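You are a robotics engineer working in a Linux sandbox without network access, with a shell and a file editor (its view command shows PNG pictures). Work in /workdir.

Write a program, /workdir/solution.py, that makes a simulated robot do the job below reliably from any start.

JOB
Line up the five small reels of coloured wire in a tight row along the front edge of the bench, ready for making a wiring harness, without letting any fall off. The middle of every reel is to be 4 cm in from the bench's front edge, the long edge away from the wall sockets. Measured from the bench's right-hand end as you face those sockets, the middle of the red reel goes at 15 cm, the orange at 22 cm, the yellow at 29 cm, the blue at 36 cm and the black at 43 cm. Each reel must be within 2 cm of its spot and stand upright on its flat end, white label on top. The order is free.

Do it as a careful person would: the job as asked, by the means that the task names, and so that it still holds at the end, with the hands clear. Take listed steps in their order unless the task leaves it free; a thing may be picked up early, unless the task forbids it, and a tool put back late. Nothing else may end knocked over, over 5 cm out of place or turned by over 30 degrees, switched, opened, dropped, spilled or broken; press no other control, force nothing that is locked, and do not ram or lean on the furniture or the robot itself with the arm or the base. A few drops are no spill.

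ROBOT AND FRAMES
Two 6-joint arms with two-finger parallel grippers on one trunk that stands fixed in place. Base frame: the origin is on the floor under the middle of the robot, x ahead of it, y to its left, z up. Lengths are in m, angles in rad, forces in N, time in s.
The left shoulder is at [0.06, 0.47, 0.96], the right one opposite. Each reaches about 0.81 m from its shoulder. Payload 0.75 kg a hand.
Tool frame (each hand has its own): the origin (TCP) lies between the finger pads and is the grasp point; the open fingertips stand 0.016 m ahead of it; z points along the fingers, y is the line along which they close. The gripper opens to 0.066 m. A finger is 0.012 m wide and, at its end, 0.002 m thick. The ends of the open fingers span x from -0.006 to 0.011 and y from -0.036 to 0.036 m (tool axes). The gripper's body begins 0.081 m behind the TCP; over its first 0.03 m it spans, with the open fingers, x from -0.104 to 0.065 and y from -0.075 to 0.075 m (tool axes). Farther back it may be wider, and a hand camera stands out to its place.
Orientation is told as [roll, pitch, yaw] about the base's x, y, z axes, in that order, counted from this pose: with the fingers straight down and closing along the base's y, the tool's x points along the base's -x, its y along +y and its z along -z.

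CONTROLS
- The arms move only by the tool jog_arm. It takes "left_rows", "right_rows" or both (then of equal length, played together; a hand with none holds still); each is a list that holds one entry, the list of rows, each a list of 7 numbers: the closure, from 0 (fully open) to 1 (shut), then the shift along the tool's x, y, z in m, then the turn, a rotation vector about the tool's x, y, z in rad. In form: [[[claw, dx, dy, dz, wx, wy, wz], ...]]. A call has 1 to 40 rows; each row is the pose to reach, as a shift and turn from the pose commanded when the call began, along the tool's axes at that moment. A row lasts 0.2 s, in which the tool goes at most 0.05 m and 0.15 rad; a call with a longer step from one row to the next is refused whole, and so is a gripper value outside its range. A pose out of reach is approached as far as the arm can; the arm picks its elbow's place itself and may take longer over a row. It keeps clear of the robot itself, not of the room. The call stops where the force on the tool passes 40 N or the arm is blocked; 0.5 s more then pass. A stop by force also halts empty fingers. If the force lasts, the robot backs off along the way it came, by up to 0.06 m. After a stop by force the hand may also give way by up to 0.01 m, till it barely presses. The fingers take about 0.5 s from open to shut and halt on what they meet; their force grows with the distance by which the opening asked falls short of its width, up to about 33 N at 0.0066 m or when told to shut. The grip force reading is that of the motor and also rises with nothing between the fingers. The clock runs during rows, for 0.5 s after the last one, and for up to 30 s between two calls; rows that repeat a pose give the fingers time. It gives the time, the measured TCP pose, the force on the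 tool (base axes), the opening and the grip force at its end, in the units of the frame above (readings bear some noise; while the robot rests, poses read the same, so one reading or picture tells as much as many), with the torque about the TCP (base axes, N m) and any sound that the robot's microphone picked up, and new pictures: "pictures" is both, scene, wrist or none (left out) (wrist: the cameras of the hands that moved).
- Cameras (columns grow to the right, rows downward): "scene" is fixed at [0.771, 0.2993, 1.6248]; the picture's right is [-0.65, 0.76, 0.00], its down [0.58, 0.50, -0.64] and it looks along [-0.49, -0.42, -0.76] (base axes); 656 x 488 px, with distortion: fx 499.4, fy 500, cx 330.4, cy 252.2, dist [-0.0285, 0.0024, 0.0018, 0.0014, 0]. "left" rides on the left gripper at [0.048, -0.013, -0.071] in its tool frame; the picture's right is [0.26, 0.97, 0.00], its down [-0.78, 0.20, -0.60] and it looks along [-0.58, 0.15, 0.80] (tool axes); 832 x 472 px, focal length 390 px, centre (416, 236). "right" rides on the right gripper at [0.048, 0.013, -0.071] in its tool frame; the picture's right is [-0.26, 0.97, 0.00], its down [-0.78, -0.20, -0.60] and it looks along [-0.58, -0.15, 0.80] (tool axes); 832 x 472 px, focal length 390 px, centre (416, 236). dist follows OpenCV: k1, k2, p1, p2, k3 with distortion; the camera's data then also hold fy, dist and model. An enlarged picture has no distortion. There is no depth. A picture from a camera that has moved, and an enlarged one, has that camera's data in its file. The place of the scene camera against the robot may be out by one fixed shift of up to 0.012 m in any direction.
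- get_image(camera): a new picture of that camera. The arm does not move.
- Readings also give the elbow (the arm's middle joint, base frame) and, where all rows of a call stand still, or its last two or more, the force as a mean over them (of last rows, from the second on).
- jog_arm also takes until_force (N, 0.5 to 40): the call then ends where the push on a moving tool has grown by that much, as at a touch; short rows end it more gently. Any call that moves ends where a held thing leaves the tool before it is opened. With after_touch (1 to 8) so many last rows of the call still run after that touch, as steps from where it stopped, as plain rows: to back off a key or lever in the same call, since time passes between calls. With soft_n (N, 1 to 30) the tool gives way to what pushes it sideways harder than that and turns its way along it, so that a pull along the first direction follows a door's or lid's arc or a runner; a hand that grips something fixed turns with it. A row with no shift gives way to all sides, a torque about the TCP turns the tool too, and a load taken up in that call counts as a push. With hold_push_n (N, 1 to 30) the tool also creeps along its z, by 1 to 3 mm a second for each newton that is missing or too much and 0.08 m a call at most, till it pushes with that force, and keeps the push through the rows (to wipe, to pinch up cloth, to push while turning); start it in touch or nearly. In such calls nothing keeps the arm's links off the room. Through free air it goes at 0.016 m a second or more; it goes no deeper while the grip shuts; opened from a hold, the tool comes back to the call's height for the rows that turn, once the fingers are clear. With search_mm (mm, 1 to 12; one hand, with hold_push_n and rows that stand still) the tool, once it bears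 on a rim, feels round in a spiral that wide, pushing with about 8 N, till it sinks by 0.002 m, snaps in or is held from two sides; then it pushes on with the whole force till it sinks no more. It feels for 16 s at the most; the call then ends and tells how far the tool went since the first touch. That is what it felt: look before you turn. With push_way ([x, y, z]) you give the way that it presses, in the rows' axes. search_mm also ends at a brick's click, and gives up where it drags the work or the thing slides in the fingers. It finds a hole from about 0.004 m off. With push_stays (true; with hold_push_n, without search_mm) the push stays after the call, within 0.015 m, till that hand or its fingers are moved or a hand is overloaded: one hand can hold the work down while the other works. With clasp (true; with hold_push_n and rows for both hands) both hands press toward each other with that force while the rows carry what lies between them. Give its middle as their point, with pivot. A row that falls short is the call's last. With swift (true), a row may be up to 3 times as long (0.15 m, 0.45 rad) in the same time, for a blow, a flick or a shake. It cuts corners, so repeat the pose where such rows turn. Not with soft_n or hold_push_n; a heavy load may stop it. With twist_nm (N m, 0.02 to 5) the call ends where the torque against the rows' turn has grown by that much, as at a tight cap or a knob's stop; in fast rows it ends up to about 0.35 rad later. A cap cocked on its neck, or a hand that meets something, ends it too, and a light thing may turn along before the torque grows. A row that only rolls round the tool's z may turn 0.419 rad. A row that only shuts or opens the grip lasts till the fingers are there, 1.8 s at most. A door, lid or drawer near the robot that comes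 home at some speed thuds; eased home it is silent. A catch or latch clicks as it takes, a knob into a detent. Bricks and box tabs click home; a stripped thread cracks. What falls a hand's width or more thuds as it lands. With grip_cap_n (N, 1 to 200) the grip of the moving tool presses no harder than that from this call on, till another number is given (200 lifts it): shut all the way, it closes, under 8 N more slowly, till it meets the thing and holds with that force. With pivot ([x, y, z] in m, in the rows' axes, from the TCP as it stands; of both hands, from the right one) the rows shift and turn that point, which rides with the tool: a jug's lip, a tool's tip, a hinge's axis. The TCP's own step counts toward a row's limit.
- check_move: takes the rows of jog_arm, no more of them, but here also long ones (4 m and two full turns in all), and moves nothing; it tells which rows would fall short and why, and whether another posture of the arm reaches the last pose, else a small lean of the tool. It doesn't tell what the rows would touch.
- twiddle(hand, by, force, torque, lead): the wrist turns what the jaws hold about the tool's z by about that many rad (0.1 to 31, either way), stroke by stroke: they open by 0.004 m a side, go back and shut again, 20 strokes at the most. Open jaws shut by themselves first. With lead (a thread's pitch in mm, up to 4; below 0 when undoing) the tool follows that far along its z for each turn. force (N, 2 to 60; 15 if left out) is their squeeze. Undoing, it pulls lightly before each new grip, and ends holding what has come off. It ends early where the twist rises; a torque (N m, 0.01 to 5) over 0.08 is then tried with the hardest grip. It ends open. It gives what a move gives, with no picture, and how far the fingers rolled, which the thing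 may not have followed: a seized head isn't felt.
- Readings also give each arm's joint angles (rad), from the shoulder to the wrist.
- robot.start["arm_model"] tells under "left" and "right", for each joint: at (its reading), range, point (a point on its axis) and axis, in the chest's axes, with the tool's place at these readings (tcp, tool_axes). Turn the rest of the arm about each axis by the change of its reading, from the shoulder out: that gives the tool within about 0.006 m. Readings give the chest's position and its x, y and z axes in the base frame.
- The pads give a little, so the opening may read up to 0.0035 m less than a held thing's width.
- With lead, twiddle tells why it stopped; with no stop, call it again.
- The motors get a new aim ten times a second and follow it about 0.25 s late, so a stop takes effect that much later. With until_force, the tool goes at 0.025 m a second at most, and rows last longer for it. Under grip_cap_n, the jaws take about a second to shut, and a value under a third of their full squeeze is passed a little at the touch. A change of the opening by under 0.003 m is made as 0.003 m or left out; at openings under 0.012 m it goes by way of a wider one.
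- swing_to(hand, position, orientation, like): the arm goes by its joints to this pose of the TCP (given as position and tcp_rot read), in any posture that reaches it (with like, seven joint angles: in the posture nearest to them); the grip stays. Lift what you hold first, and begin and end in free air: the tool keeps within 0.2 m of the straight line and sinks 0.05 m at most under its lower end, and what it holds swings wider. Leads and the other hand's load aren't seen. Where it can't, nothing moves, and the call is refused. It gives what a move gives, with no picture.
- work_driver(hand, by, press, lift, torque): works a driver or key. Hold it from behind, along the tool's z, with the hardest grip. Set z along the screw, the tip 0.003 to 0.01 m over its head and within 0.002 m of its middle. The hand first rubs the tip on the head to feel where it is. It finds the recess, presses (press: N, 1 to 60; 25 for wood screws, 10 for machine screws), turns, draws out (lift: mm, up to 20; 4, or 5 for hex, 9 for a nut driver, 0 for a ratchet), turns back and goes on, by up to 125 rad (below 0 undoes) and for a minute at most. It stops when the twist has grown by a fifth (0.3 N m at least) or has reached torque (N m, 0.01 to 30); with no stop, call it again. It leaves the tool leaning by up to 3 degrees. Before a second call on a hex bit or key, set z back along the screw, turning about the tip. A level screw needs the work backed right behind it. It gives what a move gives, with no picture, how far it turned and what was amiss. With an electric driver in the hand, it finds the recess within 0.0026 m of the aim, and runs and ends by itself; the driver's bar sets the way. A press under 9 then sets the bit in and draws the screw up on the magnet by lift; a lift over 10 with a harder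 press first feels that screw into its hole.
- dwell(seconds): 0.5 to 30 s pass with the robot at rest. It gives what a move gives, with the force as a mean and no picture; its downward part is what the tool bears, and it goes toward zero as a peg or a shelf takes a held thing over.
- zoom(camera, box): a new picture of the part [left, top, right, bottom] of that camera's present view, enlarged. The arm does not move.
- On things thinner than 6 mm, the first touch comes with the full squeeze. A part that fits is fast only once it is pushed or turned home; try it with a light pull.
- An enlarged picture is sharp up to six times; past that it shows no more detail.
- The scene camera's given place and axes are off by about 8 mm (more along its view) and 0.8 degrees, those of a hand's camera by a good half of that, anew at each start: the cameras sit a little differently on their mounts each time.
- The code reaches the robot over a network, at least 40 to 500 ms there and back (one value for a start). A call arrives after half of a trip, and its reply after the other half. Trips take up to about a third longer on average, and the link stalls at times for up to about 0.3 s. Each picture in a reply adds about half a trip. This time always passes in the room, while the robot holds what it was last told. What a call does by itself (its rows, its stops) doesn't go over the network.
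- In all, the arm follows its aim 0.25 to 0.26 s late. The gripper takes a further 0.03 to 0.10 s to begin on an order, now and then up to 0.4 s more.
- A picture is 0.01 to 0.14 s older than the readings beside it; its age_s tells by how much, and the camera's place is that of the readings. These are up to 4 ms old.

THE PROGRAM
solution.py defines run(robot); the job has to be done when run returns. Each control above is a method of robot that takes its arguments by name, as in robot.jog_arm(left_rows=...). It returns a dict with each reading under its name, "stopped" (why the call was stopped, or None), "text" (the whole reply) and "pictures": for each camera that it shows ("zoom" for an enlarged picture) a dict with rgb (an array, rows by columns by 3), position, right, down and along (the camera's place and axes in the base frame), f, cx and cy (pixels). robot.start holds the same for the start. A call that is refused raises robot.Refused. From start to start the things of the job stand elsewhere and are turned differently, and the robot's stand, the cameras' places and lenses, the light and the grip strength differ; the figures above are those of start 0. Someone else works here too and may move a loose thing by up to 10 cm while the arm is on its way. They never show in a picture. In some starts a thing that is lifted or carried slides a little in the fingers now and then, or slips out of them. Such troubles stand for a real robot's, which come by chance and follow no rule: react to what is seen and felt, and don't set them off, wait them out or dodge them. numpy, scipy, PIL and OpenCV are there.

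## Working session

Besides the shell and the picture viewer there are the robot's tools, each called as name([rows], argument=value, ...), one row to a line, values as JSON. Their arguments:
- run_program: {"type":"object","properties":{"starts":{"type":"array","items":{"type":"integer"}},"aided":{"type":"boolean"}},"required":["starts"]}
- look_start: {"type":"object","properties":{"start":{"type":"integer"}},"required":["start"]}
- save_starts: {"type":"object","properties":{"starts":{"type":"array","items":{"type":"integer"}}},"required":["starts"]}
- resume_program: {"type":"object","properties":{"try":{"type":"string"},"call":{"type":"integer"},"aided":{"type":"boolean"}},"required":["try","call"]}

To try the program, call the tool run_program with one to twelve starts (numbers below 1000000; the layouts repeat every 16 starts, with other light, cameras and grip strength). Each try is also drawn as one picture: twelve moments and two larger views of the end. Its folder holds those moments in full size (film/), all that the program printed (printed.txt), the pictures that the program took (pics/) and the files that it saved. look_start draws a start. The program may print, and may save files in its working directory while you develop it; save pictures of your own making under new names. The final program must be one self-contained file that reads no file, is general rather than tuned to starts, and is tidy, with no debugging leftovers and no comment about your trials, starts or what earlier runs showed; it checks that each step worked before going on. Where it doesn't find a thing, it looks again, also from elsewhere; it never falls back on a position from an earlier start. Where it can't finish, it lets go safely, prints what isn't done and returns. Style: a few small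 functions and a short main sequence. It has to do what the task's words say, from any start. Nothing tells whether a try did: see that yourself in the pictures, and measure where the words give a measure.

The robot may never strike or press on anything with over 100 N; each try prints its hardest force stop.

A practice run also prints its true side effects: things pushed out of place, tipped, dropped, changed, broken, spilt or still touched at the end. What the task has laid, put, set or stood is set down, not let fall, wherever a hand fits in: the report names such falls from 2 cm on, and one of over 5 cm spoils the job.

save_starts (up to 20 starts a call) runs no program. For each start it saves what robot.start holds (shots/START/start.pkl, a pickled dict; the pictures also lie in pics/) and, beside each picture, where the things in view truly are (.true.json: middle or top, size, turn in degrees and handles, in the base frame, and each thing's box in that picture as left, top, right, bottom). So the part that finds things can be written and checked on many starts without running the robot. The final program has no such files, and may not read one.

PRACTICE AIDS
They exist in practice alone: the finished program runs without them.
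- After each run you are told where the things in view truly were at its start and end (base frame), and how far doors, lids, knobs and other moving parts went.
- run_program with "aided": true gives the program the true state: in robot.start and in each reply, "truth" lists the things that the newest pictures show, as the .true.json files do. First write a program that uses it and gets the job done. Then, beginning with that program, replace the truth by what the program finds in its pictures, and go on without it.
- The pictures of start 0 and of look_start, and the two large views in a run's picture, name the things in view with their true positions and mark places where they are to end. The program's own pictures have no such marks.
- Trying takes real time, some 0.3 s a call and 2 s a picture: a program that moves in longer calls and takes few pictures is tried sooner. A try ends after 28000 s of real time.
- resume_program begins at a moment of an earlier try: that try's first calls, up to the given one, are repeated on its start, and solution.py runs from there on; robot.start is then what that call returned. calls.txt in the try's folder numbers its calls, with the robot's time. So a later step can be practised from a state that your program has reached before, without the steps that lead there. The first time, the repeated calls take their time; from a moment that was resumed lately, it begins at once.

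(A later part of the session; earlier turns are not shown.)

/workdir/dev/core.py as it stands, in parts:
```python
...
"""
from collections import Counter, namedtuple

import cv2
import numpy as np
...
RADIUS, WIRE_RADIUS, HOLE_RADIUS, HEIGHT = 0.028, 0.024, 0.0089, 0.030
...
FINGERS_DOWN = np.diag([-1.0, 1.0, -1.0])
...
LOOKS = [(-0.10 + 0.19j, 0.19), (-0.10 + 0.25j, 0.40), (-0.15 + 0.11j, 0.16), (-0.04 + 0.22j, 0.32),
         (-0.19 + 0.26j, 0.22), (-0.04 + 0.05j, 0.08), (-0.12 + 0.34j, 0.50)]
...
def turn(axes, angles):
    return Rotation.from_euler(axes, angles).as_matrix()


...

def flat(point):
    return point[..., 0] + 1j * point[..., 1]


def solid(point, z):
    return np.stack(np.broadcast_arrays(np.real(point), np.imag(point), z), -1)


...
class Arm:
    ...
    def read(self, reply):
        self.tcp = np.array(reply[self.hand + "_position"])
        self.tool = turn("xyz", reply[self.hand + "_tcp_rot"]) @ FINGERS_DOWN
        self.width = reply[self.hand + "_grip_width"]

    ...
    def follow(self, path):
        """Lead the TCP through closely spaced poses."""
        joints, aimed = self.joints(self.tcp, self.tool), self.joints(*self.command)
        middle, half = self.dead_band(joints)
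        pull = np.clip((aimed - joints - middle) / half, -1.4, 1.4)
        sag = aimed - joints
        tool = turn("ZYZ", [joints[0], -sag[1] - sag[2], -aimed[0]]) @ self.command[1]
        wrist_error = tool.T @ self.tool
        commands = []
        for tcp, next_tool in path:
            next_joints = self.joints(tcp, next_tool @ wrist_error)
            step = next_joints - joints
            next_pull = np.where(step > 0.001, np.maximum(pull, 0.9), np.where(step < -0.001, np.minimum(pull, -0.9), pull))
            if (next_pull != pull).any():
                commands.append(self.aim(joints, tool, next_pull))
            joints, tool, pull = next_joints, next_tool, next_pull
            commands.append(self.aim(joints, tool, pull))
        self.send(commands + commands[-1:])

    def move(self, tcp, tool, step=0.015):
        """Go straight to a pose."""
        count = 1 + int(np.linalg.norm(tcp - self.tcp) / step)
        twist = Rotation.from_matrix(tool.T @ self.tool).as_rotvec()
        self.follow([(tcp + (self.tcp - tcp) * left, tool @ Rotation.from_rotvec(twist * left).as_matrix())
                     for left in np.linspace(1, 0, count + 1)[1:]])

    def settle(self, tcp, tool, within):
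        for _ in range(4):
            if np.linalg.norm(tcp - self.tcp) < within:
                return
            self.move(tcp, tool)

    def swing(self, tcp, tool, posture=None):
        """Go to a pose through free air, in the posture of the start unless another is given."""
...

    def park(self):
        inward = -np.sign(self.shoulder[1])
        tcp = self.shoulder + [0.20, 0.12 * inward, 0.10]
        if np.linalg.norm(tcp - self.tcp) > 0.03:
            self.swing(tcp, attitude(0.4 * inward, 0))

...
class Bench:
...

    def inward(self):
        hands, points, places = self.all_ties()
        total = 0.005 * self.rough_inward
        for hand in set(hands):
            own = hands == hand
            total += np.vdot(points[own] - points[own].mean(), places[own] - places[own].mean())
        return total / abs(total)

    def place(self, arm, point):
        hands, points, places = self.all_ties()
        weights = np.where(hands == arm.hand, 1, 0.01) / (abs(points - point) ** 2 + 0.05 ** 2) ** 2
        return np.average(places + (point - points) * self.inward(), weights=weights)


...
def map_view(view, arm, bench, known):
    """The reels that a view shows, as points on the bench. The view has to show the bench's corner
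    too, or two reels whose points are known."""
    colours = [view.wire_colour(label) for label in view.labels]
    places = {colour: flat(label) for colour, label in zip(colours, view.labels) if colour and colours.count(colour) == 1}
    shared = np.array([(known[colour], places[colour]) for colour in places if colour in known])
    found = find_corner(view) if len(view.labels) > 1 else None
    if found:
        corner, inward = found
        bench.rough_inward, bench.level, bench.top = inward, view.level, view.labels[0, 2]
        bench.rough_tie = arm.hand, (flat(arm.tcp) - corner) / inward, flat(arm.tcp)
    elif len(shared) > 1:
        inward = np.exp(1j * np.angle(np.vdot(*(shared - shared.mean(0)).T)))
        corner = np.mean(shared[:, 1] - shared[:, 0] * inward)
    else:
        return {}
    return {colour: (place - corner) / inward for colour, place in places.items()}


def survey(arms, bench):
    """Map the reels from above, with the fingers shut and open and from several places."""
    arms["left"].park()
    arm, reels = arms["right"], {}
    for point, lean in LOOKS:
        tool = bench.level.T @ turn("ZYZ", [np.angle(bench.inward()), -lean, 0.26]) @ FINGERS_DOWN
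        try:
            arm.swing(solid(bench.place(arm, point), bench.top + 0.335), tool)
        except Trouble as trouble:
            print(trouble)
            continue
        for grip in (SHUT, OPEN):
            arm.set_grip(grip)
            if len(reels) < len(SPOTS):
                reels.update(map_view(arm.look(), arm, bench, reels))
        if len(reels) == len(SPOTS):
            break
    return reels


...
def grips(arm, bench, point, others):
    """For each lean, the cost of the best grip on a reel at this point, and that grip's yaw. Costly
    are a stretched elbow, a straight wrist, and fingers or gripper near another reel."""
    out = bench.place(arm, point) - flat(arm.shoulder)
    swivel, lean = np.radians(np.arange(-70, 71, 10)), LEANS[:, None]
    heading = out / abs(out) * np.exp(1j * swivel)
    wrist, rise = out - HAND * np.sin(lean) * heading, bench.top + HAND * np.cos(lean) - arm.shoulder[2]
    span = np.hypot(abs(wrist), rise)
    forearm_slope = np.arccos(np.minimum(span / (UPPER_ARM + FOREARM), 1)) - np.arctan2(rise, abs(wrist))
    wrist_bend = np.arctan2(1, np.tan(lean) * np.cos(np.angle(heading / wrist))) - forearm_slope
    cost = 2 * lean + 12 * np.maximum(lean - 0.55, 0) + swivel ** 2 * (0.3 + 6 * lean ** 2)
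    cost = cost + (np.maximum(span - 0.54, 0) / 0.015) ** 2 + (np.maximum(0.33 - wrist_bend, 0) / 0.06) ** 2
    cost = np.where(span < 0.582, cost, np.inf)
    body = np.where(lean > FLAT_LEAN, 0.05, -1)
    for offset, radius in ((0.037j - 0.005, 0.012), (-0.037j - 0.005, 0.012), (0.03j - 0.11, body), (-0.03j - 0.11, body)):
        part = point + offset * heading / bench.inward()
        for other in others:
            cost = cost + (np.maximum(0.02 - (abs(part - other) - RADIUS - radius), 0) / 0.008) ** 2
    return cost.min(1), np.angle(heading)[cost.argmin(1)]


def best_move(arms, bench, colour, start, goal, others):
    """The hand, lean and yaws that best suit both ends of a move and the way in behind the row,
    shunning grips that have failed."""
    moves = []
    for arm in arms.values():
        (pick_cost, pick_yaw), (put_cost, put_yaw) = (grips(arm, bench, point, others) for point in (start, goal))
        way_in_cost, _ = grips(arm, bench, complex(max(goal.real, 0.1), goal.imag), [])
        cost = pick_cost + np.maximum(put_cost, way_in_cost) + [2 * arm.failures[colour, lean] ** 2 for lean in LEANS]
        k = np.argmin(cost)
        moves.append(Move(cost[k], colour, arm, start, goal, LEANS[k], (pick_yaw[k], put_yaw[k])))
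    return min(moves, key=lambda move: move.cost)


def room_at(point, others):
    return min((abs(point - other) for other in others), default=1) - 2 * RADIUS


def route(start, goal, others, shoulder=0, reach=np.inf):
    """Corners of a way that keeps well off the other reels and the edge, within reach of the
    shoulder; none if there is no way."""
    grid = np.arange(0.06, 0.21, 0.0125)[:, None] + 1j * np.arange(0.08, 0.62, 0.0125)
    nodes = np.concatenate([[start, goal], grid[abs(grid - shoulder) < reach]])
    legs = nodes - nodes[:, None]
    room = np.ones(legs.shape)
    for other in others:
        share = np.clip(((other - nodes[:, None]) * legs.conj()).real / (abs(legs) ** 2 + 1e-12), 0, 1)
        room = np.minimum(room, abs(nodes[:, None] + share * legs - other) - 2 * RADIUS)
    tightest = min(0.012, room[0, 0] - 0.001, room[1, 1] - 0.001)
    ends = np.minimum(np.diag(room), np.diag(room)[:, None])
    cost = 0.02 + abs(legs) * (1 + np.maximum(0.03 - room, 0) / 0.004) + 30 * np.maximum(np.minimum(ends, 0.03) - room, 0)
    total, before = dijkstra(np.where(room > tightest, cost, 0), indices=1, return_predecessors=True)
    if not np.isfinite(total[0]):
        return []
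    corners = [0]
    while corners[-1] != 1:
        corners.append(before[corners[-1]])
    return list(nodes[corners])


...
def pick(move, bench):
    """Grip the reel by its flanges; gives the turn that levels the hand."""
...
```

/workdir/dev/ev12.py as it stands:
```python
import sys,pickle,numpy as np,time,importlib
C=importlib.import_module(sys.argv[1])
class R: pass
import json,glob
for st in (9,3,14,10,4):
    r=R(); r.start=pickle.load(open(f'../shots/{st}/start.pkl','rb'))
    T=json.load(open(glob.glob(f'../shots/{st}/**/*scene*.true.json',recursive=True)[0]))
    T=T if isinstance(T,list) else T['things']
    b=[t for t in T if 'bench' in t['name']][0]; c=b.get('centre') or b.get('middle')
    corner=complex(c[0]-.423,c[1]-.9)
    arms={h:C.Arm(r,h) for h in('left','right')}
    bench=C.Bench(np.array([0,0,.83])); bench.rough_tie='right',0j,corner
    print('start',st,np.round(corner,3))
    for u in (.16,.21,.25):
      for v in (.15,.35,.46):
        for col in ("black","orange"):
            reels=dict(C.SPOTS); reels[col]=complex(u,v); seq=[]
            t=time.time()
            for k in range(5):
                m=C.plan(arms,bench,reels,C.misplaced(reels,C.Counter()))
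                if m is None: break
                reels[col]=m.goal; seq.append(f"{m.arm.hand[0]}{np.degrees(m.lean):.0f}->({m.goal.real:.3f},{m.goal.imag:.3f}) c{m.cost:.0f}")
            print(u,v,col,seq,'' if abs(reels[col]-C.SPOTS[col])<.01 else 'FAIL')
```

```bash
cd /workdir/dev; python3 - <<'E'
s=open('core.py').read()
def rep(a,b,n=1):
    global s
    assert s.count(a)==n,(a,s.count(a))
    s=s.replace(a,b)
rep('''            next_pull = np.where(step > 0.001, np.maximum(pull, 0.9), np.where(step < -0.001, np.minimum(pull, -0.9), pull))
''','''            next_pull = np.select([step > 0.001, step < -0.001], [np.maximum(pull, 0.9), np.minimum(pull, -0.9)], pull)
''')
rep('''    places = {colour: flat(label) for colour, label in zip(colours, view.labels) if colour and colours.count(colour) == 1}
''','''    places = {colour: flat(label) for colour, label in zip(colours, view.labels)
              if colour and colours.count(colour) == 1}
''')
rep('''    for offset, radius in ((0.037j - 0.005, 0.012), (-0.037j - 0.005, 0.012), (0.03j - 0.11, body), (-0.03j - 0.11, body)):
        part = point + offset * heading / bench.inward()
        for other in others:
            cost = cost + (np.maximum(0.02 - (abs(part - other) - RADIUS - radius), 0) / 0.008) ** 2
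''','''    for (offset, radius), side, other in product([(0.037j - 0.005, 0.012), (0.03j - 0.11, body)], (1, -1), others):
        part = point + complex(offset.real, side * offset.imag) * heading / inward
        cost = cost + (np.maximum(0.02 - (abs(part - other) - RADIUS - radius), 0) / 0.008) ** 2
''')
rep('''    out = bench.place(arm, point) - flat(arm.shoulder)
    swivel''','''    out, inward = bench.place(arm, point) - flat(arm.shoulder), bench.inward()
    swivel''')
rep("from collections import Counter, namedtuple\n","from collections import Counter, namedtuple\nfrom itertools import product\n")
rep('''    cost = 0.02 + abs(legs) * (1 + np.maximum(0.03 - room, 0) / 0.004) + 30 * np.maximum(np.minimum(ends, 0.03) - room, 0)
''','''    cost = 0.02 + abs(legs) * (1 + np.maximum(0.03 - room, 0) / 0.004)
    cost += 30 * np.maximum(np.minimum(ends, 0.03) - room, 0)
''')
rep('''    arms["left"].park()
    arm, reels = arms["right"], {}
    for point, lean in LOOKS:
        tool = bench.level.T @ turn("ZYZ", [np.angle(bench.inward()), -lean, 0.26]) @ FINGERS_DOWN
        try:
            arm.swing(''','''    arm, reels = arms["right"], {}
    for point, lean in LOOKS:
        tool = bench.level.T @ turn("ZYZ", [np.angle(bench.inward()), -lean, 0.26]) @ FINGERS_DOWN
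        try:
            arms["left"].park()
            arm.swing(''')
rep('''    for arm in arms.values():
        if arm is not move.arm:
            arm.park()
    try:
        level = pick(move, bench)
''','''    try:
        arms["left" if move.arm.hand == "right" else "right"].park()
        level = pick(move, bench)
''')
rep('''def flat(point):
''','''def flat(point):
    """A point as seen from above, as the complex number x + iy."""
''')
rep('''def solid(point, z):
''','''def solid(point, z):
    """The point in space over a flat one."""
''')
rep('''    def settle(self, tcp, tool, within):
''','''    def settle(self, tcp, tool, within):
        """Go to a pose again and again till the TCP reads this near to it."""
''')
rep('''    def park(self):
''','''    def park(self):
        """Draw back to the shoulder, out of the other arm's way."""
''')
rep('''    def inward(self):
''','''    def inward(self):
        """The direction in from the front edge, as the arms read it."""
''')
rep('''    def place(self, arm, point):
''','''    def place(self, arm, point):
        """Where this arm reads a point on the bench, going mostly by its own nearest ties."""
''')
rep('''def room_at(point, others):
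''','''def room_at(point, others):
    """The gap between a reel at this point and the nearest of the others."""
''')
open('core.py','w').write(s)
E
awk 'length>120{print FILENAME": "FNR": "length}' core.py; python3 ev12.py core | head -20; cat core.py tail.py > ../solution.py
```

```text
start 9 (0.35-0.35j)
0.16 0.15 black ['r30->(0.125,0.375) c6', 'l20->(0.040,0.430) c2'] 
0.16 0.15 orange ['r10->(0.040,0.220) c1'] 
0.16 0.35 black ['l30->(0.040,0.430) c3'] 
0.16 0.35 orange ['r30->(0.040,0.220) c3'] 
0.16 0.46 black ['l10->(0.040,0.430) c1'] 
0.16 0.46 orange ['l20->(0.125,0.375) c6', 'r30->(0.040,0.220) c3'] 
0.21 0.15 black ['r35->(0.040,0.430) c6'] 
0.21 0.15 orange ['r10->(0.040,0.220) c1'] 
0.21 0.35 black ['r40->(0.040,0.430) c8'] 
0.21 0.35 orange ['r35->(0.040,0.220) c10'] 
0.21 0.46 black ['l25->(0.040,0.430) c2'] 
0.21 0.46 orange ['l30->(0.125,0.325) c6', 'r20->(0.040,0.220) c2'] 
0.25 0.15 black ['r35->(0.040,0.430) c6'] 
0.25 0.15 orange ['r20->(0.040,0.220) c2'] 
0.25 0.35 black ['l45->(0.040,0.430) c17'] 
0.25 0.35 orange ['r45->(0.200,0.150) c19', 'r10->(0.040,0.220) c1'] 
0.25 0.46 black ['l30->(0.040,0.430) c3'] 
0.25 0.46 orange ['l30->(0.125,0.325) c7', 'r20->(0.040,0.220) c2'] 
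start 3 (0.3-0.35j)
```

run_program(starts=[51,52,54,55,58,59,60,61,62,63], aided=false)

```text
start 51: the program ran to its end; ended at 241 s after 139 calls; force stops 0; side effects: none; picture: runs/016_start51/film.png
truly, at the start (base frame, m): wire reel middle [0.473, -0.096, 0.815], turned 23.0 degrees; electronics bench middle [0.723, 0.55, 0.4], turned -90.0 degrees; wire reel middle [0.46, 0.11, 0.815], turned -90.0 degrees; wire reel middle [0.475, -0.199, 0.815], turned 98.0 degrees; wire reel middle [0.43, 0.22, 0.815], turned -90.0 degrees; wire reel middle [0.47, 0.0, 0.815], turned -90.0 degrees; meter probe middle [0.572, 0.112, 0.805], turned -90.0 degrees; probe lead middle [0.572, 0.255, 0.815]; meter probe middle [0.602, 0.112, 0.805], turned -90.0 degrees; multimeter dial middle [0.627, 0.25, 0.839], turned to 0.0 degrees (shut 0.0, open 120.0); probe lead middle [0.643, 0.151, 0.809]; lithium cell middle [0.63, 0.02, 0.812], turned -90.0 degrees; multimeter middle [0.639, 0.25, 0.82], turned -90.0 degrees; sponge middle [0.615, -0.195, 0.816]; lithium cell middle [0.63, -0.014, 0.812], turned -90.0 degrees; board brush middle [0.62, -0.115, 0.817], turned -10.0 degrees
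truly, at the end (base frame, m): wire reel middle [0.339, -0.197, 0.815], turned 26.0 degrees; electronics bench middle [0.723, 0.55, 0.4], turned -90.0 degrees; wire reel middle [0.34, -0.129, 0.815], turned -71.0 degrees; wire reel middle [0.341, -0.058, 0.815], turned 121.0 degrees; wire reel middle [0.338, 0.005, 0.815], turned -114.0 degrees; wire reel middle [0.34, 0.08, 0.815], turned -95.0 degrees; probe lead middle [0.572, 0.255, 0.815]; multimeter dial middle [0.627, 0.25, 0.839], turned to 0.0 degrees (shut 0.0, open 120.0)
truly, parts that move: multimeter dial turns from 0 (shut) to 120 (open) degrees: 0 at the start, 0 to 0 on the way, 0 at the end; charge button slides from 0 (shut) to 3 (open) mm: -0 at the start, -0 to -0 on the way, -0 at the end; second sprung contact slides from 0 (shut) to 3 (open) mm: -0 at the start, -0 to -0 on the way, -0 at the end; first sprung contact slides from 0 (shut) to 3 (open) mm: -0 at the start, -0 to -0 on the way, -0 at the end; test motor disc turns from 0 (shut) to 360 (open) degrees: -0 at the start, -0 to -0 on the way, -0 at the end

start 52: the program ran to its end; ended at 224 s after 142 calls; force stops 0; side effects: none; picture: runs/016_start52/film.png
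truly, at the start (base frame, m): wire reel middle [0.477, -0.191, 0.815], turned -71.0 degrees; electronics bench middle [0.723, 0.5, 0.4], turned -90.0 degrees; wire reel middle [0.46, 0.06, 0.815], turned -90.0 degrees; wire reel middle [0.452, -0.282, 0.815], turned -64.0 degrees; wire reel middle [0.43, 0.17, 0.815], turned -90.0 degrees; wire reel middle [0.47, -0.05, 0.815], turned -90.0 degrees; water dish middle [0.618, -0.35, 0.816], turned -90.0 degrees; sponge middle [0.615, -0.245, 0.816]; board brush middle [0.62, -0.165, 0.817], turned -10.0 degrees; meter probe middle [0.572, 0.062, 0.805], turned -90.0 degrees; measuring jug middle [0.77, -0.325, 0.872], turned 0.0 degrees; lithium cell middle [0.63, -0.098, 0.812], turned -90.0 degrees; charge button middle [0.726, -0.23, 0.828], slid to -0.0 (shut 0.0, open 0.003); meter probe middle [0.602, 0.062, 0.805], turned -90.0 degrees; probe lead middle [0.572, 0.205, 0.815]; lithium cell middle [0.63, -0.064, 0.812], turned -90.0 degrees
truly, at the end (base frame, m): wire reel middle [0.343, -0.248, 0.815], turned -67.0 degrees; electronics bench middle [0.723, 0.5, 0.4], turned -90.0 degrees; wire reel middle [0.341, -0.179, 0.815], turned -72.0 degrees; wire reel middle [0.34, -0.107, 0.815], turned -37.0 degrees; wire reel middle [0.34, -0.043, 0.815], turned -122.0 degrees; wire reel middle [0.34, 0.031, 0.815], turned -75.0 degrees
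truly, parts that move: charge button slides from 0 (shut) to 3 (open) mm: -0 at the start, -0 to -0 on the way, -0 at the end; multimeter dial turns from 0 (shut) to 120 (open) degrees: 0 at the start, 0 to 0 on the way, 0 at the end; second sprung contact slides from 0 (shut) to 3 (open) mm: -0 at the start, -0 to -0 on the way, -0 at the end; first sprung contact slides from 0 (shut) to 3 (open) mm: -0 at the start, -0 to -0 on the way, -0 at the end; test motor disc turns from 0 (shut) to 360 (open) degrees: -0 at the start, -0 to -0 on the way, -0 at the end

start 54: the program ran to its end; ended at 233 s after 135 calls; force stops 0; side effects: none; picture: runs/016_start54/film.png
truly, at the start (base frame, m): wire reel middle [0.475, -0.084, 0.815], turned 11.0 degrees; electronics bench middle [0.723, 0.6, 0.4], turned -90.0 degrees; wire reel middle [0.46, 0.16, 0.815], turned -90.0 degrees; wire reel middle [0.448, -0.165, 0.815], turned -72.0 degrees; wire reel middle [0.43, 0.27, 0.815], turned -90.0 degrees; wire reel middle [0.47, 0.05, 0.815], turned -90.0 degrees; meter probe middle [0.572, 0.162, 0.805], turned -90.0 degrees; probe lead middle [0.572, 0.305, 0.815]; meter probe middle [0.602, 0.162, 0.805], turned -90.0 degrees; sponge middle [0.615, -0.145, 0.816]; board brush middle [0.62, -0.065, 0.817], turned -10.0 degrees; multimeter dial middle [0.627, 0.3, 0.839], turned to 0.0 degrees (shut 0.0, open 120.0)
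truly, at the end (base frame, m): wire reel middle [0.338, -0.147, 0.815], turned 17.0 degrees; electronics bench middle [0.723, 0.6, 0.4], turned -90.0 degrees; wire reel middle [0.335, -0.083, 0.815], turned -124.0 degrees; wire reel middle [0.342, -0.009, 0.815], turned -51.0 degrees; wire reel middle [0.335, 0.057, 0.815], turned -106.0 degrees; wire reel middle [0.34, 0.128, 0.815], turned -97.0 degrees; probe lead middle [0.572, 0.305, 0.815]; multimeter dial middle [0.627, 0.3, 0.839], turned to 0.0 degrees (shut 0.0, open 120.0); meter probe middle [0.572, 0.162, 0.805], turned -90.0 degrees; multimeter middle [0.639, 0.3, 0.82], turned -90.0 degrees
truly, parts that move: multimeter dial turns from 0 (shut) to 120 (open) degrees: 0 at the start, 0 to 0 on the way, 0 at the end; charge button slides from 0 (shut) to 3 (open) mm: -0 at the start, -0 to -0 on the way, -0 at the end; first sprung contact slides from 0 (shut) to 3 (open) mm: -0 at the start, -0 to -0 on the way, -0 at the end; test motor disc turns from 0 (shut) to 360 (open) degrees: -0 at the start, -0 to -0 on the way, -0 at the end; second sprung contact slides from 0 (shut) to 3 (open) mm: -0 at the start, -0 to -0 on the way, -0 at the end
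the blue reel is not where it was

start 55: the program ran to its end; ended at 233 s after 150 calls; force stops 0; side effects: none; picture: runs/016_start55/film.png
truly, at the start (base frame, m): wire reel middle [0.465, -0.185, 0.815], turned 104.0 degrees; electronics bench middle [0.723, 0.5, 0.4], turned -90.0 degrees; wire reel middle [0.46, 0.06, 0.815], turned -90.0 degrees; wire reel middle [0.479, -0.272, 0.815], turned 112.0 degrees; wire reel middle [0.43, 0.17, 0.815], turned -90.0 degrees; wire reel middle [0.47, -0.05, 0.815], turned -90.0 degrees; meter probe middle [0.572, 0.062, 0.805], turned -90.0 degrees; meter probe middle [0.602, 0.062, 0.805], turned -90.0 degrees; probe lead middle [0.572, 0.205, 0.815]; water dish middle [0.618, -0.35, 0.816], turned -90.0 degrees; sponge middle [0.615, -0.245, 0.816]; lithium cell middle [0.63, -0.03, 0.812], turned -90.0 degrees; multimeter dial middle [0.627, 0.2, 0.839], turned to 0.0 degrees (shut 0.0, open 120.0); probe lead middle [0.643, 0.101, 0.809]; lithium cell middle [0.63, -0.064, 0.812], turned -90.0 degrees; cell tray middle [0.63, -0.065, 0.805], turned -90.0 degrees
truly, at the end (base frame, m): wire reel middle [0.34, -0.249, 0.815], turned 109.0 degrees; electronics bench middle [0.723, 0.5, 0.4], turned -90.0 degrees; wire reel middle [0.339, -0.18, 0.815], turned -81.0 degrees; wire reel middle [0.339, -0.107, 0.815], turned 130.0 degrees; wire reel middle [0.34, -0.041, 0.815], turned -129.0 degrees; wire reel middle [0.339, 0.032, 0.815], turned -74.0 degrees; probe lead middle [0.572, 0.205, 0.815]
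truly, parts that move: multimeter dial turns from 0 (shut) to 120 (open) degrees: 0 at the start, 0 to 0 on the way, 0 at the end; charge button slides from 0 (shut) to 3 (open) mm: -0 at the start, -0 to -0 on the way, -0 at the end; second sprung contact slides from 0 (shut) to 3 (open) mm: -0 at the start, -0 to -0 on the way, -0 at the end; first sprung contact slides from 0 (shut) to 3 (open) mm: -0 at the start, -0 to -0 on the way, -0 at the end; test motor disc turns from 0 (shut) to 360 (open) degrees: -0 at the start, -0 to -0 on the way, -0 at the end
the blue reel is not where it was

start 58: the program ran to its end; ended at 293 s after 170 calls; force stops 0; side effects: none; picture: runs/016_start58/film.png
truly, at the start (base frame, m): wire reel middle [0.514, -0.093, 0.815], turned -174.0 degrees; electronics bench middle [0.773, 0.6, 0.4], turned -90.0 degrees; wire reel middle [0.51, 0.16, 0.815], turned -90.0 degrees; wire reel middle [0.516, -0.182, 0.815], turned 97.0 degrees; wire reel middle [0.48, 0.27, 0.815], turned -90.0 degrees; wire reel middle [0.52, 0.05, 0.815], turned -90.0 degrees; meter probe middle [0.622, 0.162, 0.805], turned -90.0 degrees; sponge middle [0.665, -0.145, 0.816]; board brush middle [0.67, -0.065, 0.817], turned -10.0 degrees; probe lead middle [0.622, 0.305, 0.815]; meter probe middle [0.652, 0.162, 0.805], turned -90.0 degrees; lithium cell middle [0.68, 0.002, 0.812], turned -90.0 degrees; water dish middle [0.668, -0.25, 0.816], turned -90.0 degrees; multimeter dial middle [0.677, 0.3, 0.839], turned to 0.0 degrees (shut 0.0, open 120.0); lithium cell middle [0.68, 0.07, 0.812], turned -90.0 degrees; lithium cell middle [0.68, 0.036, 0.812], turned -90.0 degrees
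truly, at the end (base frame, m): wire reel middle [0.389, -0.148, 0.815], turned -169.0 degrees; electronics bench middle [0.773, 0.6, 0.4], turned -90.0 degrees; wire reel middle [0.391, -0.082, 0.815], turned -71.0 degrees; wire reel middle [0.388, -0.01, 0.815], turned 120.0 degrees; wire reel middle [0.384, 0.064, 0.815], turned -106.0 degrees; wire reel middle [0.39, 0.13, 0.815], turned -104.0 degrees; probe lead middle [0.622, 0.305, 0.815]
truly, parts that move: multimeter dial turns from 0 (shut) to 120 (open) degrees: 0 at the start, 0 to 0 on the way, 0 at the end; test motor disc turns from 0 (shut) to 360 (open) degrees: -0 at the start, -0 to -0 on the way, -0 at the end; charge button slides from 0 (shut) to 3 (open) mm: -0 at the start, -0 to -0 on the way, -0 at the end; second sprung contact slides from 0 (shut) to 3 (open) mm: -0 at the start, -0 to -0 on the way, -0 at the end; first sprung contact slides from 0 (shut) to 3 (open) mm: -0 at the start, -0 to -0 on the way, -0 at the end
the blue reel is not where it was

start 59: the program ran to its end; ended at 340 s after 214 calls; force stops 0; side effects: none; picture: runs/016_start59/film.png
truly, at the start (base frame, m): wire reel middle [0.514, -0.193, 0.815], turned 22.0 degrees; electronics bench middle [0.773, 0.5, 0.4], turned -90.0 degrees; wire reel middle [0.51, 0.06, 0.815], turned -90.0 degrees; wire reel middle [0.51, -0.27, 0.815], turned -90.0 degrees; wire reel middle [0.48, 0.17, 0.815], turned -90.0 degrees; wire reel middle [0.52, -0.05, 0.815], turned -90.0 degrees; water dish middle [0.668, -0.35, 0.816], turned -90.0 degrees; sponge middle [0.665, -0.245, 0.816]; meter probe middle [0.622, 0.062, 0.805], turned -90.0 degrees; probe lead middle [0.622, 0.205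, 0.815]; board brush middle [0.67, -0.165, 0.817], turned -10.0 degrees; meter probe middle [0.652, 0.062, 0.805], turned -90.0 degrees; multimeter dial middle [0.677, 0.2, 0.839], turned to 0.0 degrees (shut 0.0, open 120.0); lithium cell middle [0.68, -0.03, 0.812], turned -90.0 degrees; probe lead middle [0.693, 0.101, 0.809]; lithium cell middle [0.68, -0.098, 0.812], turned -90.0 degrees
truly, at the end (base frame, m): wire reel middle [0.391, -0.251, 0.815], turned 23.0 degrees; electronics bench middle [0.773, 0.5, 0.4], turned -90.0 degrees; wire reel middle [0.39, -0.18, 0.815], turned -63.0 degrees; wire reel middle [0.395, -0.114, 0.815], turned -88.0 degrees; wire reel middle [0.385, -0.041, 0.815], turned -111.0 degrees; wire reel middle [0.396, 0.031, 0.815], turned -66.0 degrees
truly, parts that move: multimeter dial turns from 0 (shut) to 120 (open) degrees: 0 at the start, 0 to 0 on the way, 0 at the end; charge button slides from 0 (shut) to 3 (open) mm: -0 at the start, -0 to -0 on the way, -0 at the end; second sprung contact slides from 0 (shut) to 3 (open) mm: -0 at the start, -0 to -0 on the way, -0 at the end; first sprung contact slides from 0 (shut) to 3 (open) mm: -0 at the start, -0 to -0 on the way, -0 at the end; test motor disc turns from 0 (shut) to 360 (open) degrees: -0 at the start, -0 to -0 on the way, -0 at the end

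start 60: the program ran to its end; ended at 239 s after 173 calls; force stops 0; side effects: none; picture: runs/016_start60/film.png
truly, at the start (base frame, m): wire reel middle [0.47, -0.107, 0.815], turned -139.0 degrees; electronics bench middle [0.723, 0.55, 0.4], turned -90.0 degrees; wire reel middle [0.46, 0.11, 0.815], turned -90.0 degrees; wire reel middle [0.447, -0.235, 0.815], turned 66.0 degrees; wire reel middle [0.43, 0.22, 0.815], turned -90.0 degrees; wire reel middle [0.47, 0.0, 0.815], turned -90.0 degrees; sponge middle [0.615, -0.195, 0.816]; board brush middle [0.62, -0.115, 0.817], turned -10.0 degrees; water dish middle [0.618, -0.3, 0.816], turned -90.0 degrees; meter probe middle [0.572, 0.112, 0.805], turned -90.0 degrees; lithium cell middle [0.63, -0.048, 0.812], turned -90.0 degrees; meter probe middle [0.602, 0.112, 0.805], turned -90.0 degrees; lithium cell middle [0.63, -0.014, 0.812], turned -90.0 degrees; probe lead middle [0.572, 0.255, 0.815]; cell tray middle [0.63, -0.015, 0.805], turned -90.0 degrees; lithium cell middle [0.63, 0.02, 0.812], turned -90.0 degrees
truly, at the end (base frame, m): wire reel middle [0.342, -0.196, 0.815], turned -138.0 degrees; electronics bench middle [0.723, 0.55, 0.4], turned -90.0 degrees; wire reel middle [0.339, -0.126, 0.815], turned -52.0 degrees; wire reel middle [0.338, -0.059, 0.815], turned 91.0 degrees; wire reel middle [0.344, 0.015, 0.815], turned -106.0 degrees; wire reel middle [0.344, 0.084, 0.815], turned -95.0 degrees; probe lead middle [0.572, 0.255, 0.815]
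truly, parts that move: multimeter dial turns from 0 (shut) to 120 (open) degrees: 0 at the start, 0 to 0 on the way, 0 at the end; charge button slides from 0 (shut) to 3 (open) mm: -0 at the start, -0 to -0 on the way, -0 at the end; test motor disc turns from 0 (shut) to 360 (open) degrees: -0 at the start, -0 to -0 on the way, -0 at the end; first sprung contact slides from 0 (shut) to 3 (open) mm: -0 at the start, -0 to -0 on the way, -0 at the end; second sprung contact slides from 0 (shut) to 3 (open) mm: -0 at the start, -0 to -0 on the way, -0 at the end
the blue reel is not where it was

start 61: the program ran to its end; ended at 178 s after 118 calls; force stops 0; side effects: none; picture: runs/016_start61/film.png
truly, at the start (base frame, m): wire reel middle [0.461, -0.048, 0.815], turned -11.0 degrees; electronics bench middle [0.723, 0.6, 0.4], turned -90.0 degrees; wire reel middle [0.46, 0.16, 0.815], turned -90.0 degrees; wire reel middle [0.45, -0.18, 0.815], turned 97.0 degrees; wire reel middle [0.43, 0.27, 0.815], turned -90.0 degrees; wire reel middle [0.47, 0.05, 0.815], turned -90.0 degrees; meter probe middle [0.572, 0.162, 0.805], turned -90.0 degrees; probe lead middle [0.572, 0.305, 0.815]; meter probe middle [0.602, 0.162, 0.805], turned -90.0 degrees; multimeter dial middle [0.627, 0.3, 0.839], turned to 0.0 degrees (shut 0.0, open 120.0); probe lead middle [0.643, 0.201, 0.809]; multimeter middle [0.639, 0.3, 0.82], turned -90.0 degrees; lithium cell middle [0.63, 0.07, 0.812], turned -90.0 degrees; sponge middle [0.615, -0.145, 0.816]; board brush middle [0.62, -0.065, 0.817], turned -10.0 degrees; cell tray middle [0.63, 0.035, 0.805], turned -90.0 degrees
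truly, at the end (base frame, m): wire reel middle [0.339, -0.15, 0.815], turned -8.0 degrees; electronics bench middle [0.723, 0.6, 0.4], turned -90.0 degrees; wire reel middle [0.338, -0.083, 0.815], turned -124.0 degrees; wire reel middle [0.341, -0.013, 0.815], turned 119.0 degrees; wire reel middle [0.34, 0.054, 0.815], turned -117.0 degrees; wire reel middle [0.341, 0.129, 0.815], turned -96.0 degrees; meter probe middle [0.572, 0.162, 0.805], turned -90.0 degrees
truly, parts that move: multimeter dial turns from 0 (shut) to 120 (open) degrees: 0 at the start, 0 to 0 on the way, 0 at the end; test motor disc turns from 0 (shut) to 360 (open) degrees: -0 at the start, -0 to -0 on the way, -0 at the end; charge button slides from 0 (shut) to 3 (open) mm: -0 at the start, -0 to -0 on the way, -0 at the end; second sprung contact slides from 0 (shut) to 3 (open) mm: -0 at the start, -0 to -0 on the way, -0 at the end; top drawer unit drawer slides from 0 (shut) to 455 (open) mm: 0 at the start, 0 to 0 on the way, 0 at the end

start 62: the program ran to its end; ended at 213 s after 145 calls; force stops 0; side effects: none; picture: runs/016_start62/film.png
truly, at the start (base frame, m): wire reel middle [0.423, -0.134, 0.815], turned -164.0 degrees; electronics bench middle [0.673, 0.55, 0.4], turned -90.0 degrees; wire reel middle [0.41, 0.11, 0.815], turned -90.0 degrees; wire reel middle [0.427, -0.227, 0.815], turned 60.0 degrees; wire reel middle [0.38, 0.22, 0.815], turned -90.0 degrees; wire reel middle [0.42, 0.0, 0.815], turned -90.0 degrees; meter probe middle [0.522, 0.112, 0.805], turned -90.0 degrees; meter probe middle [0.552, 0.112, 0.805], turned -90.0 degrees; probe lead middle [0.522, 0.255, 0.815]; sponge middle [0.565, -0.195, 0.816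]; water dish middle [0.568, -0.3, 0.816], turned -90.0 degrees; multimeter dial middle [0.577, 0.25, 0.839], turned to 0.0 degrees (shut 0.0, open 120.0); probe lead middle [0.593, 0.151, 0.809]; lithium cell middle [0.58, 0.02, 0.812], turned -90.0 degrees; board brush middle [0.57, -0.115, 0.817], turned -10.0 degrees; lithium cell middle [0.58, -0.014, 0.812], turned -90.0 degrees
truly, at the end (base frame, m): wire reel middle [0.29, -0.201, 0.815], turned -156.0 degrees; electronics bench middle [0.673, 0.55, 0.4], turned -90.0 degrees; wire reel middle [0.29, -0.128, 0.815], turned -85.0 degrees; wire reel middle [0.289, -0.061, 0.815], turned 87.0 degrees; wire reel middle [0.29, 0.015, 0.815], turned -116.0 degrees; wire reel middle [0.293, 0.081, 0.815], turned -97.0 degrees; meter probe middle [0.522, 0.112, 0.805], turned -90.0 degrees; meter probe middle [0.552, 0.112, 0.805], turned -90.0 degrees
truly, parts that move: multimeter dial turns from 0 (shut) to 120 (open) degrees: 0 at the start, 0 to 0 on the way, 0 at the end; charge button slides from 0 (shut) to 3 (open) mm: -0 at the start, -0 to -0 on the way, -0 at the end; second sprung contact slides from 0 (shut) to 3 (open) mm: -0 at the start, -0 to -0 on the way, -0 at the end; test motor disc turns from 0 (shut) to 360 (open) degrees: -0 at the start, -0 to -0 on the way, -0 at the end; first sprung contact slides from 0 (shut) to 3 (open) mm: -0 at the start, -0 to -0 on the way, -0 at the end

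start 63: the program ran to its end; ended at 317 s after 219 calls; force stops 0; side effects: none; picture: runs/016_start63/film.png
truly, at the start (base frame, m): wire reel middle [0.495, -0.112, 0.815], turned 67.0 degrees; electronics bench middle [0.773, 0.55, 0.4], turned -90.0 degrees; wire reel middle [0.51, 0.11, 0.815], turned -90.0 degrees; wire reel middle [0.521, -0.199, 0.815], turned -8.0 degrees; wire reel middle [0.48, 0.22, 0.815], turned -90.0 degrees; wire reel middle [0.52, 0.0, 0.815], turned -90.0 degrees; meter probe middle [0.622, 0.112, 0.805], turned -90.0 degrees; probe lead middle [0.622, 0.255, 0.815]; meter probe middle [0.652, 0.112, 0.805], turned -90.0 degrees; multimeter dial middle [0.677, 0.25, 0.839], turned to 0.0 degrees (shut 0.0, open 120.0); probe lead middle [0.693, 0.151, 0.809]
truly, at the end (base frame, m): wire reel middle [0.396, -0.2, 0.815], turned 54.0 degrees; electronics bench middle [0.773, 0.55, 0.4], turned -90.0 degrees; wire reel middle [0.393, -0.129, 0.815], turned -63.0 degrees; wire reel middle [0.389, -0.062, 0.815], turned 12.0 degrees; wire reel middle [0.392, 0.01, 0.815], turned -107.0 degrees; wire reel middle [0.391, 0.079, 0.815], turned -95.0 degrees; probe lead middle [0.622, 0.255, 0.815]
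truly, parts that move: multimeter dial turns from 0 (shut) to 120 (open) degrees: 0 at the start, 0 to 0 on the way, 0 at the end; charge button slides from 0 (shut) to 3 (open) mm: -0 at the start, -0 to -0 on the way, -0 at the end; second sprung contact slides from 0 (shut) to 3 (open) mm: -0 at the start, -0 to -0 on the way, -0 at the end; test motor disc turns from 0 (shut) to 360 (open) degrees: -0 at the start, -0 to -0 on the way, -0 at the end; first sprung contact slides from 0 (shut) to 3 (open) mm: -0 at the start, -0 to -0 on the way, -0 at the end
the yellow reel is not where it was
the yellow reel is not where it was
the blue reel is not where it was
the yellow reel is not where it was
```

```bash
cd /workdir; grep -v "^   #" runs/016_start63/log.txt | cut -c1-190; echo; grep "^plan\|^survey" runs/016_start59/log.txt | cut -c1-190; grep -n -B3 "not where" runs/016_start63/log.txt | cut -c1-150
```

```text
find_mount_shift [-0.0037  0.0001 -0.0002]
find_mount_shift [-0.0038  0.0015 -0.0005]
survey {'yellow': '(171.8,149.9)', 'black': '(170.6,349.5)', 'red': '(145.6,237.2)', 'orange': '(160.6,459.8)', 'blue': '(130.3,569.9)', 'top': np.float64(0.8297), 'yaw': np.float64(-0.16)}
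plan cost 0.7 yellow right (171.8,149.9) -> (40.0,290.0) lean 10 yaws [38.6159 49.4646]
the yellow reel is not where it was
survey {'yellow': '(171.7,149.7)', 'red': '(145.5,236.9)', 'orange': '(160.1,459.4)', 'blue': '(129.8,569.4)', 'black': '(170.3,349.2)', 'top': np.float64(0.8308), 'yaw': np.float64(-0.25)}
plan cost 0.7 red right (145.5,236.9) -> (40.0,150.0) lean 10 yaws [47.8425 37.3978]
sight [ 0.4983 -0.1188  0.8277] diff [-6.0691  5.9835 -3.1287] level [ 3.5337 -2.0231  0.    ]
sight [ 0.4985 -0.1189  0.8284] diff [ 0.2236 -0.0582  0.7478] level [ 3.5523 -2.089   0.    ]
held_offset (-0.1,-1.3)
survey {'blue': '(130.2,569.1)', 'red': '(46.1,148.4)', 'black': '(170.6,349.2)', 'yellow': '(171.8,150.1)', 'orange': '(160.5,459.2)', 'top': np.float64(0.8302), 'yaw': np.float64(1.11)}
plan cost 1.4 yellow right (171.8,150.1) -> (40.0,290.0) lean 20 yaws [29.6367 50.4566]
the yellow reel is not where it was
survey {'blue': '(130.4,569.3)', 'red': '(46.1,148.4)', 'black': '(170.7,349.2)', 'yellow': '(171.9,150.0)', 'orange': '(160.7,459.3)', 'top': np.float64(0.8307), 'yaw': np.float64(0.92)}
plan cost 1.5 blue left (130.4,569.3) -> (40.0,360.0) lean 20 yaws [-31.4972 -54.6245]
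sight [0.481  0.2197 0.8302] diff [ 2.3461  6.5566 -0.499 ] level [0.4865 0.4214 0.    ]
the blue reel is not where it was
survey {'blue': '(93.4,626.8)', 'red': '(46.0,148.7)', 'black': '(170.7,349.4)', 'yellow': '(171.8,150.2)', 'orange': '(160.6,459.6)', 'top': np.float64(0.8302), 'yaw': np.float64(1.12)}
plan cost 1.7 yellow right (171.8,150.2) -> (40.0,290.0) lean 25 yaws [29.6498 50.4632]
the yellow reel is not where it was
survey {'blue': '(93.5,626.6)', 'red': '(45.9,148.5)', 'black': '(170.5,349.3)', 'yellow': '(171.5,150.0)', 'orange': '(160.5,459.4)', 'top': np.float64(0.8311), 'yaw': np.float64(1.04)}
plan cost 1.7 blue left (93.5,626.6) -> (40.0,360.0) lean 25 yaws [-27.748  -54.6572]
sight [0.4441 0.2766 0.8305] diff [ 3.9549  6.9495 -0.6135] level [0.2503 0.5786 0.    ]
sight [0.4443 0.2777 0.8312] diff [0.1452 1.0299 0.6835] level [0.1562 0.6153 0.    ]
held_offset (-0.6,1.1)
survey {'blue': '(42.5,359.6)', 'red': '(46.0,148.4)', 'black': '(170.6,349.1)', 'yellow': '(171.6,149.8)', 'orange': '(160.7,459.3)', 'top': np.float64(0.8303), 'yaw': np.float64(0.92)}
plan cost 2.1 yellow right (171.6,149.8) -> (40.0,290.0) lean 30 yaws [29.6143 50.4532]
sight [ 0.524  -0.2023  0.8234] diff [-1.1786  3.3949 -6.8815] level [ 3.1373 -2.594   0.    ]
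sight [ 0.5246 -0.2026  0.8245] diff [ 0.6185 -0.3551  1.0915] level [ 3.2073 -2.5973  0.    ]
held_offset (-0.3,-2.4)
survey {'blue': '(42.8,359.3)', 'yellow': '(39.8,287.1)', 'red': '(46.2,148.3)', 'black': '(170.7,348.9)', 'orange': '(160.7,459.1)', 'top': np.float64(0.831), 'yaw': np.float64(0.66)}
plan cost 3.9 black left (170.7,348.9) -> (40.0,430.0) lean 30 yaws [-45.3587 -49.5857]
sight [ 0.5211 -0.0005  0.8303] diff [-1.3379 -1.8268 -0.7082] level [0.3206 0.4962 0.    ]
sight [0.5217 0.0002 0.8307] diff [0.6266 0.68   0.3418] level [0.2161 0.5461 0.    ]
held_offset (-1.1,1.6)
survey {'orange': '(160.6,459.7)', 'black': '(41.4,428.4)', 'blue': '(42.7,359.8)', 'red': '(46.1,148.9)', 'yellow': '(39.7,287.6)', 'top': np.float64(0.83), 'yaw': np.float64(0.68)}
plan cost 6.4 orange left (160.6,459.7) -> (125.0,325.0) lean 30 yaws [-38.4373 -49.8355]
sight [0.511  0.1096 0.8307] diff [-0.0622 -2.0647  0.6935] level [0.2224 0.5476 0.    ]
sight [0.5115 0.1105 0.8309] diff [0.5152 0.8907 0.2121] level [0.2279 0.5904 0.    ]
held_offset (-0.3,0.7)
survey {'orange': '(125.1,323.5)', 'blue': '(42.6,359.7)', 'yellow': '(39.7,287.4)', 'black': '(41.3,428.3)', 'red': '(46.1,148.7)', 'top': np.float64(0.8301), 'yaw': np.float64(0.6)}
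plan cost 1.8 orange right (125.1,323.5) -> (40.0,220.0) lean 20 yaws [36.4228 75.0582]
sight [ 0.4801 -0.034   0.8266] diff [ 2.4026 -3.0388 -3.5362] level [ 3.8932 -1.4443  0.    ]
sight [ 0.4799 -0.0337  0.8274] diff [-0.1934  0.3797  0.8042] level [ 3.8094 -1.5164  0.    ]
held_offset (1.3,-1.0)
survey {'blue': '(42.8,359.7)', 'orange': '(43.6,220.8)', 'yellow': '(39.8,287.5)', 'black': '(41.5,428.3)', 'red': '(46.2,148.8)', 'top': np.float64(0.8307), 'yaw': np.float64(0.45)}
plan None
done: the red reel is 6 mm from its spot
done: the orange reel is 4 mm from its spot
done: the yellow reel is 3 mm from its spot
done: the blue reel is 3 mm from its spot
done: the black reel is 2 mm from its spot

survey {'red': '(164.8,206.4)', 'yellow': '(160.9,129.1)', 'black': '(170.6,349.9)', 'orange': '(160.3,460.2)', 'blue': '(130.1,570.4)', 'top': np.float64(0.8316), 'yaw': np.float64(0.78)}
plan cost 0.8 yellow right (160.9,129.1) -> (40.0,290.0) lean 10 yaws [44.5435 47.7179]
survey {'blue': '(130.8,570.6)', 'yellow': '(46.0,286.0)', 'black': '(171.2,350.4)', 'red': '(165.4,207.1)', 'orange': '(161.1,460.6)', 'top': np.float64(0.8325), 'yaw': np.float64(-0.11)}
plan cost 0.7 red right (165.4,207.1) -> (40.0,150.0) lean 10 yaws [31.9731 34.4428]
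survey {'blue': '(130.9,570.5)', 'yellow': '(46.0,286.0)', 'red': '(42.1,148.5)', 'black': '(171.1,350.2)', 'orange': '(161.1,460.3)', 'top': np.float64(0.8318), 'yaw': np.float64(0.14)}
plan cost 2.1 blue left (130.9,570.5) -> (40.0,360.0) lean 30 yaws [-34.6324 -56.6062]
survey {'yellow': '(46.0,285.8)', 'red': '(42.2,148.3)', 'blue': '(35.4,359.1)', 'black': '(171.2,349.9)', 'orange': '(161.1,460.3)', 'top': np.float64(0.8319), 'yaw': np.float64(-0.44)}
plan cost 2.2 black right (171.2,349.9) -> (40.0,430.0) lean 30 yaws [42.8717 66.9986]
survey {'black': '(46.7,430.6)', 'yellow': '(46.0,285.4)', 'red': '(42.0,148.1)', 'blue': '(35.4,358.8)', 'orange': '(161.3,460.0)', 'top': np.float64(0.8327), 'yaw': np.float64(0.21)}
plan cost 6.2 orange left (161.3,460.0) -> (125.0,375.0) lean 30 yaws [-40.8509 -48.7128]
survey {'black': '(46.7,430.6)', 'yellow': '(45.9,285.9)', 'red': '(41.9,148.5)', 'blue': '(35.3,359.1)', 'orange': '(127.1,375.0)', 'top': np.float64(0.832), 'yaw': np.float64(1.07)}
plan cost 2.1 orange right (127.1,375.0) -> (40.0,218.0) lean 25 yaws [48.0853 72.0459]
survey {'black': '(46.8,430.7)', 'yellow': '(46.0,286.0)', 'orange': '(48.0,220.8)', 'red': '(42.0,148.6)', 'blue': '(35.4,359.2)', 'top': np.float64(0.8322), 'yaw': np.float64(1.1)}
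plan cost 0.9 orange right (48.0,220.8) -> (40.0,218.0) lean 10 yaws [61.8985 72.3056]
survey {'black': '(46.9,430.5)', 'yellow': '(46.1,285.8)', 'orange': '(41.0,220.0)', 'red': '(42.1,148.5)', 'blue': '(35.5,359.1)', 'top': np.float64(0.8322), 'yaw': np.float64(1.1)}
plan None
19-plan cost 0.7 yellow right (171.8,149.9) -> (40.0,290.0) lean 10 yaws [38.6159 49.4646]
20-   #16 t20.7 swing_to  right p[ 0.5153 -0.2245  0.9562] r[-0.004 -0.167  0.67 ] F[3.8 3.1 6.7] w0.066  
21-   #17 get_image {'camera': 'right'}
22:the yellow reel is not where it was
--
63-plan cost 1.4 yellow right (171.8,150.1) -> (40.0,290.0) lean 20 yaws [29.6367 50.4566]
64-   #52 t70.1 swing_to  right p[ 0.4924 -0.2228  0.9522] r[-0.005 -0.34   0.518] F[3.6 2.5 6.2] w0.066  
65-   #53 get_image {'camera': 'right'}
66:the yellow reel is not where it was
--
81-sight [0.481  0.2197 0.8302] diff [ 2.3461  6.5566 -0.499 ] level [0.4865 0.4214 0.    ]
82-   #66 t87.9 jog_arm 8 left p[0.4685 0.2284 0.8643] r[-0.004 -0.353 -0.548] F[ 4.5 -2.9  5.5] w0.066  
83-   #67 get_image {'camera': 'left'}
84:the blue reel is not where it was
--
99-plan cost 1.7 yellow right (171.8,150.2) -> (40.0,290.0) lean 25 yaws [29.6498 50.4632]
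100-   #81 t108.5 swing_to  right p[ 0.4847 -0.2264  0.9486] r[-0.002 -0.428  0.522] F[2.7 3.  6.9] w0.066  
101-   #82 get_image {'camera': 'right'}
102:the yellow reel is not where it was
```

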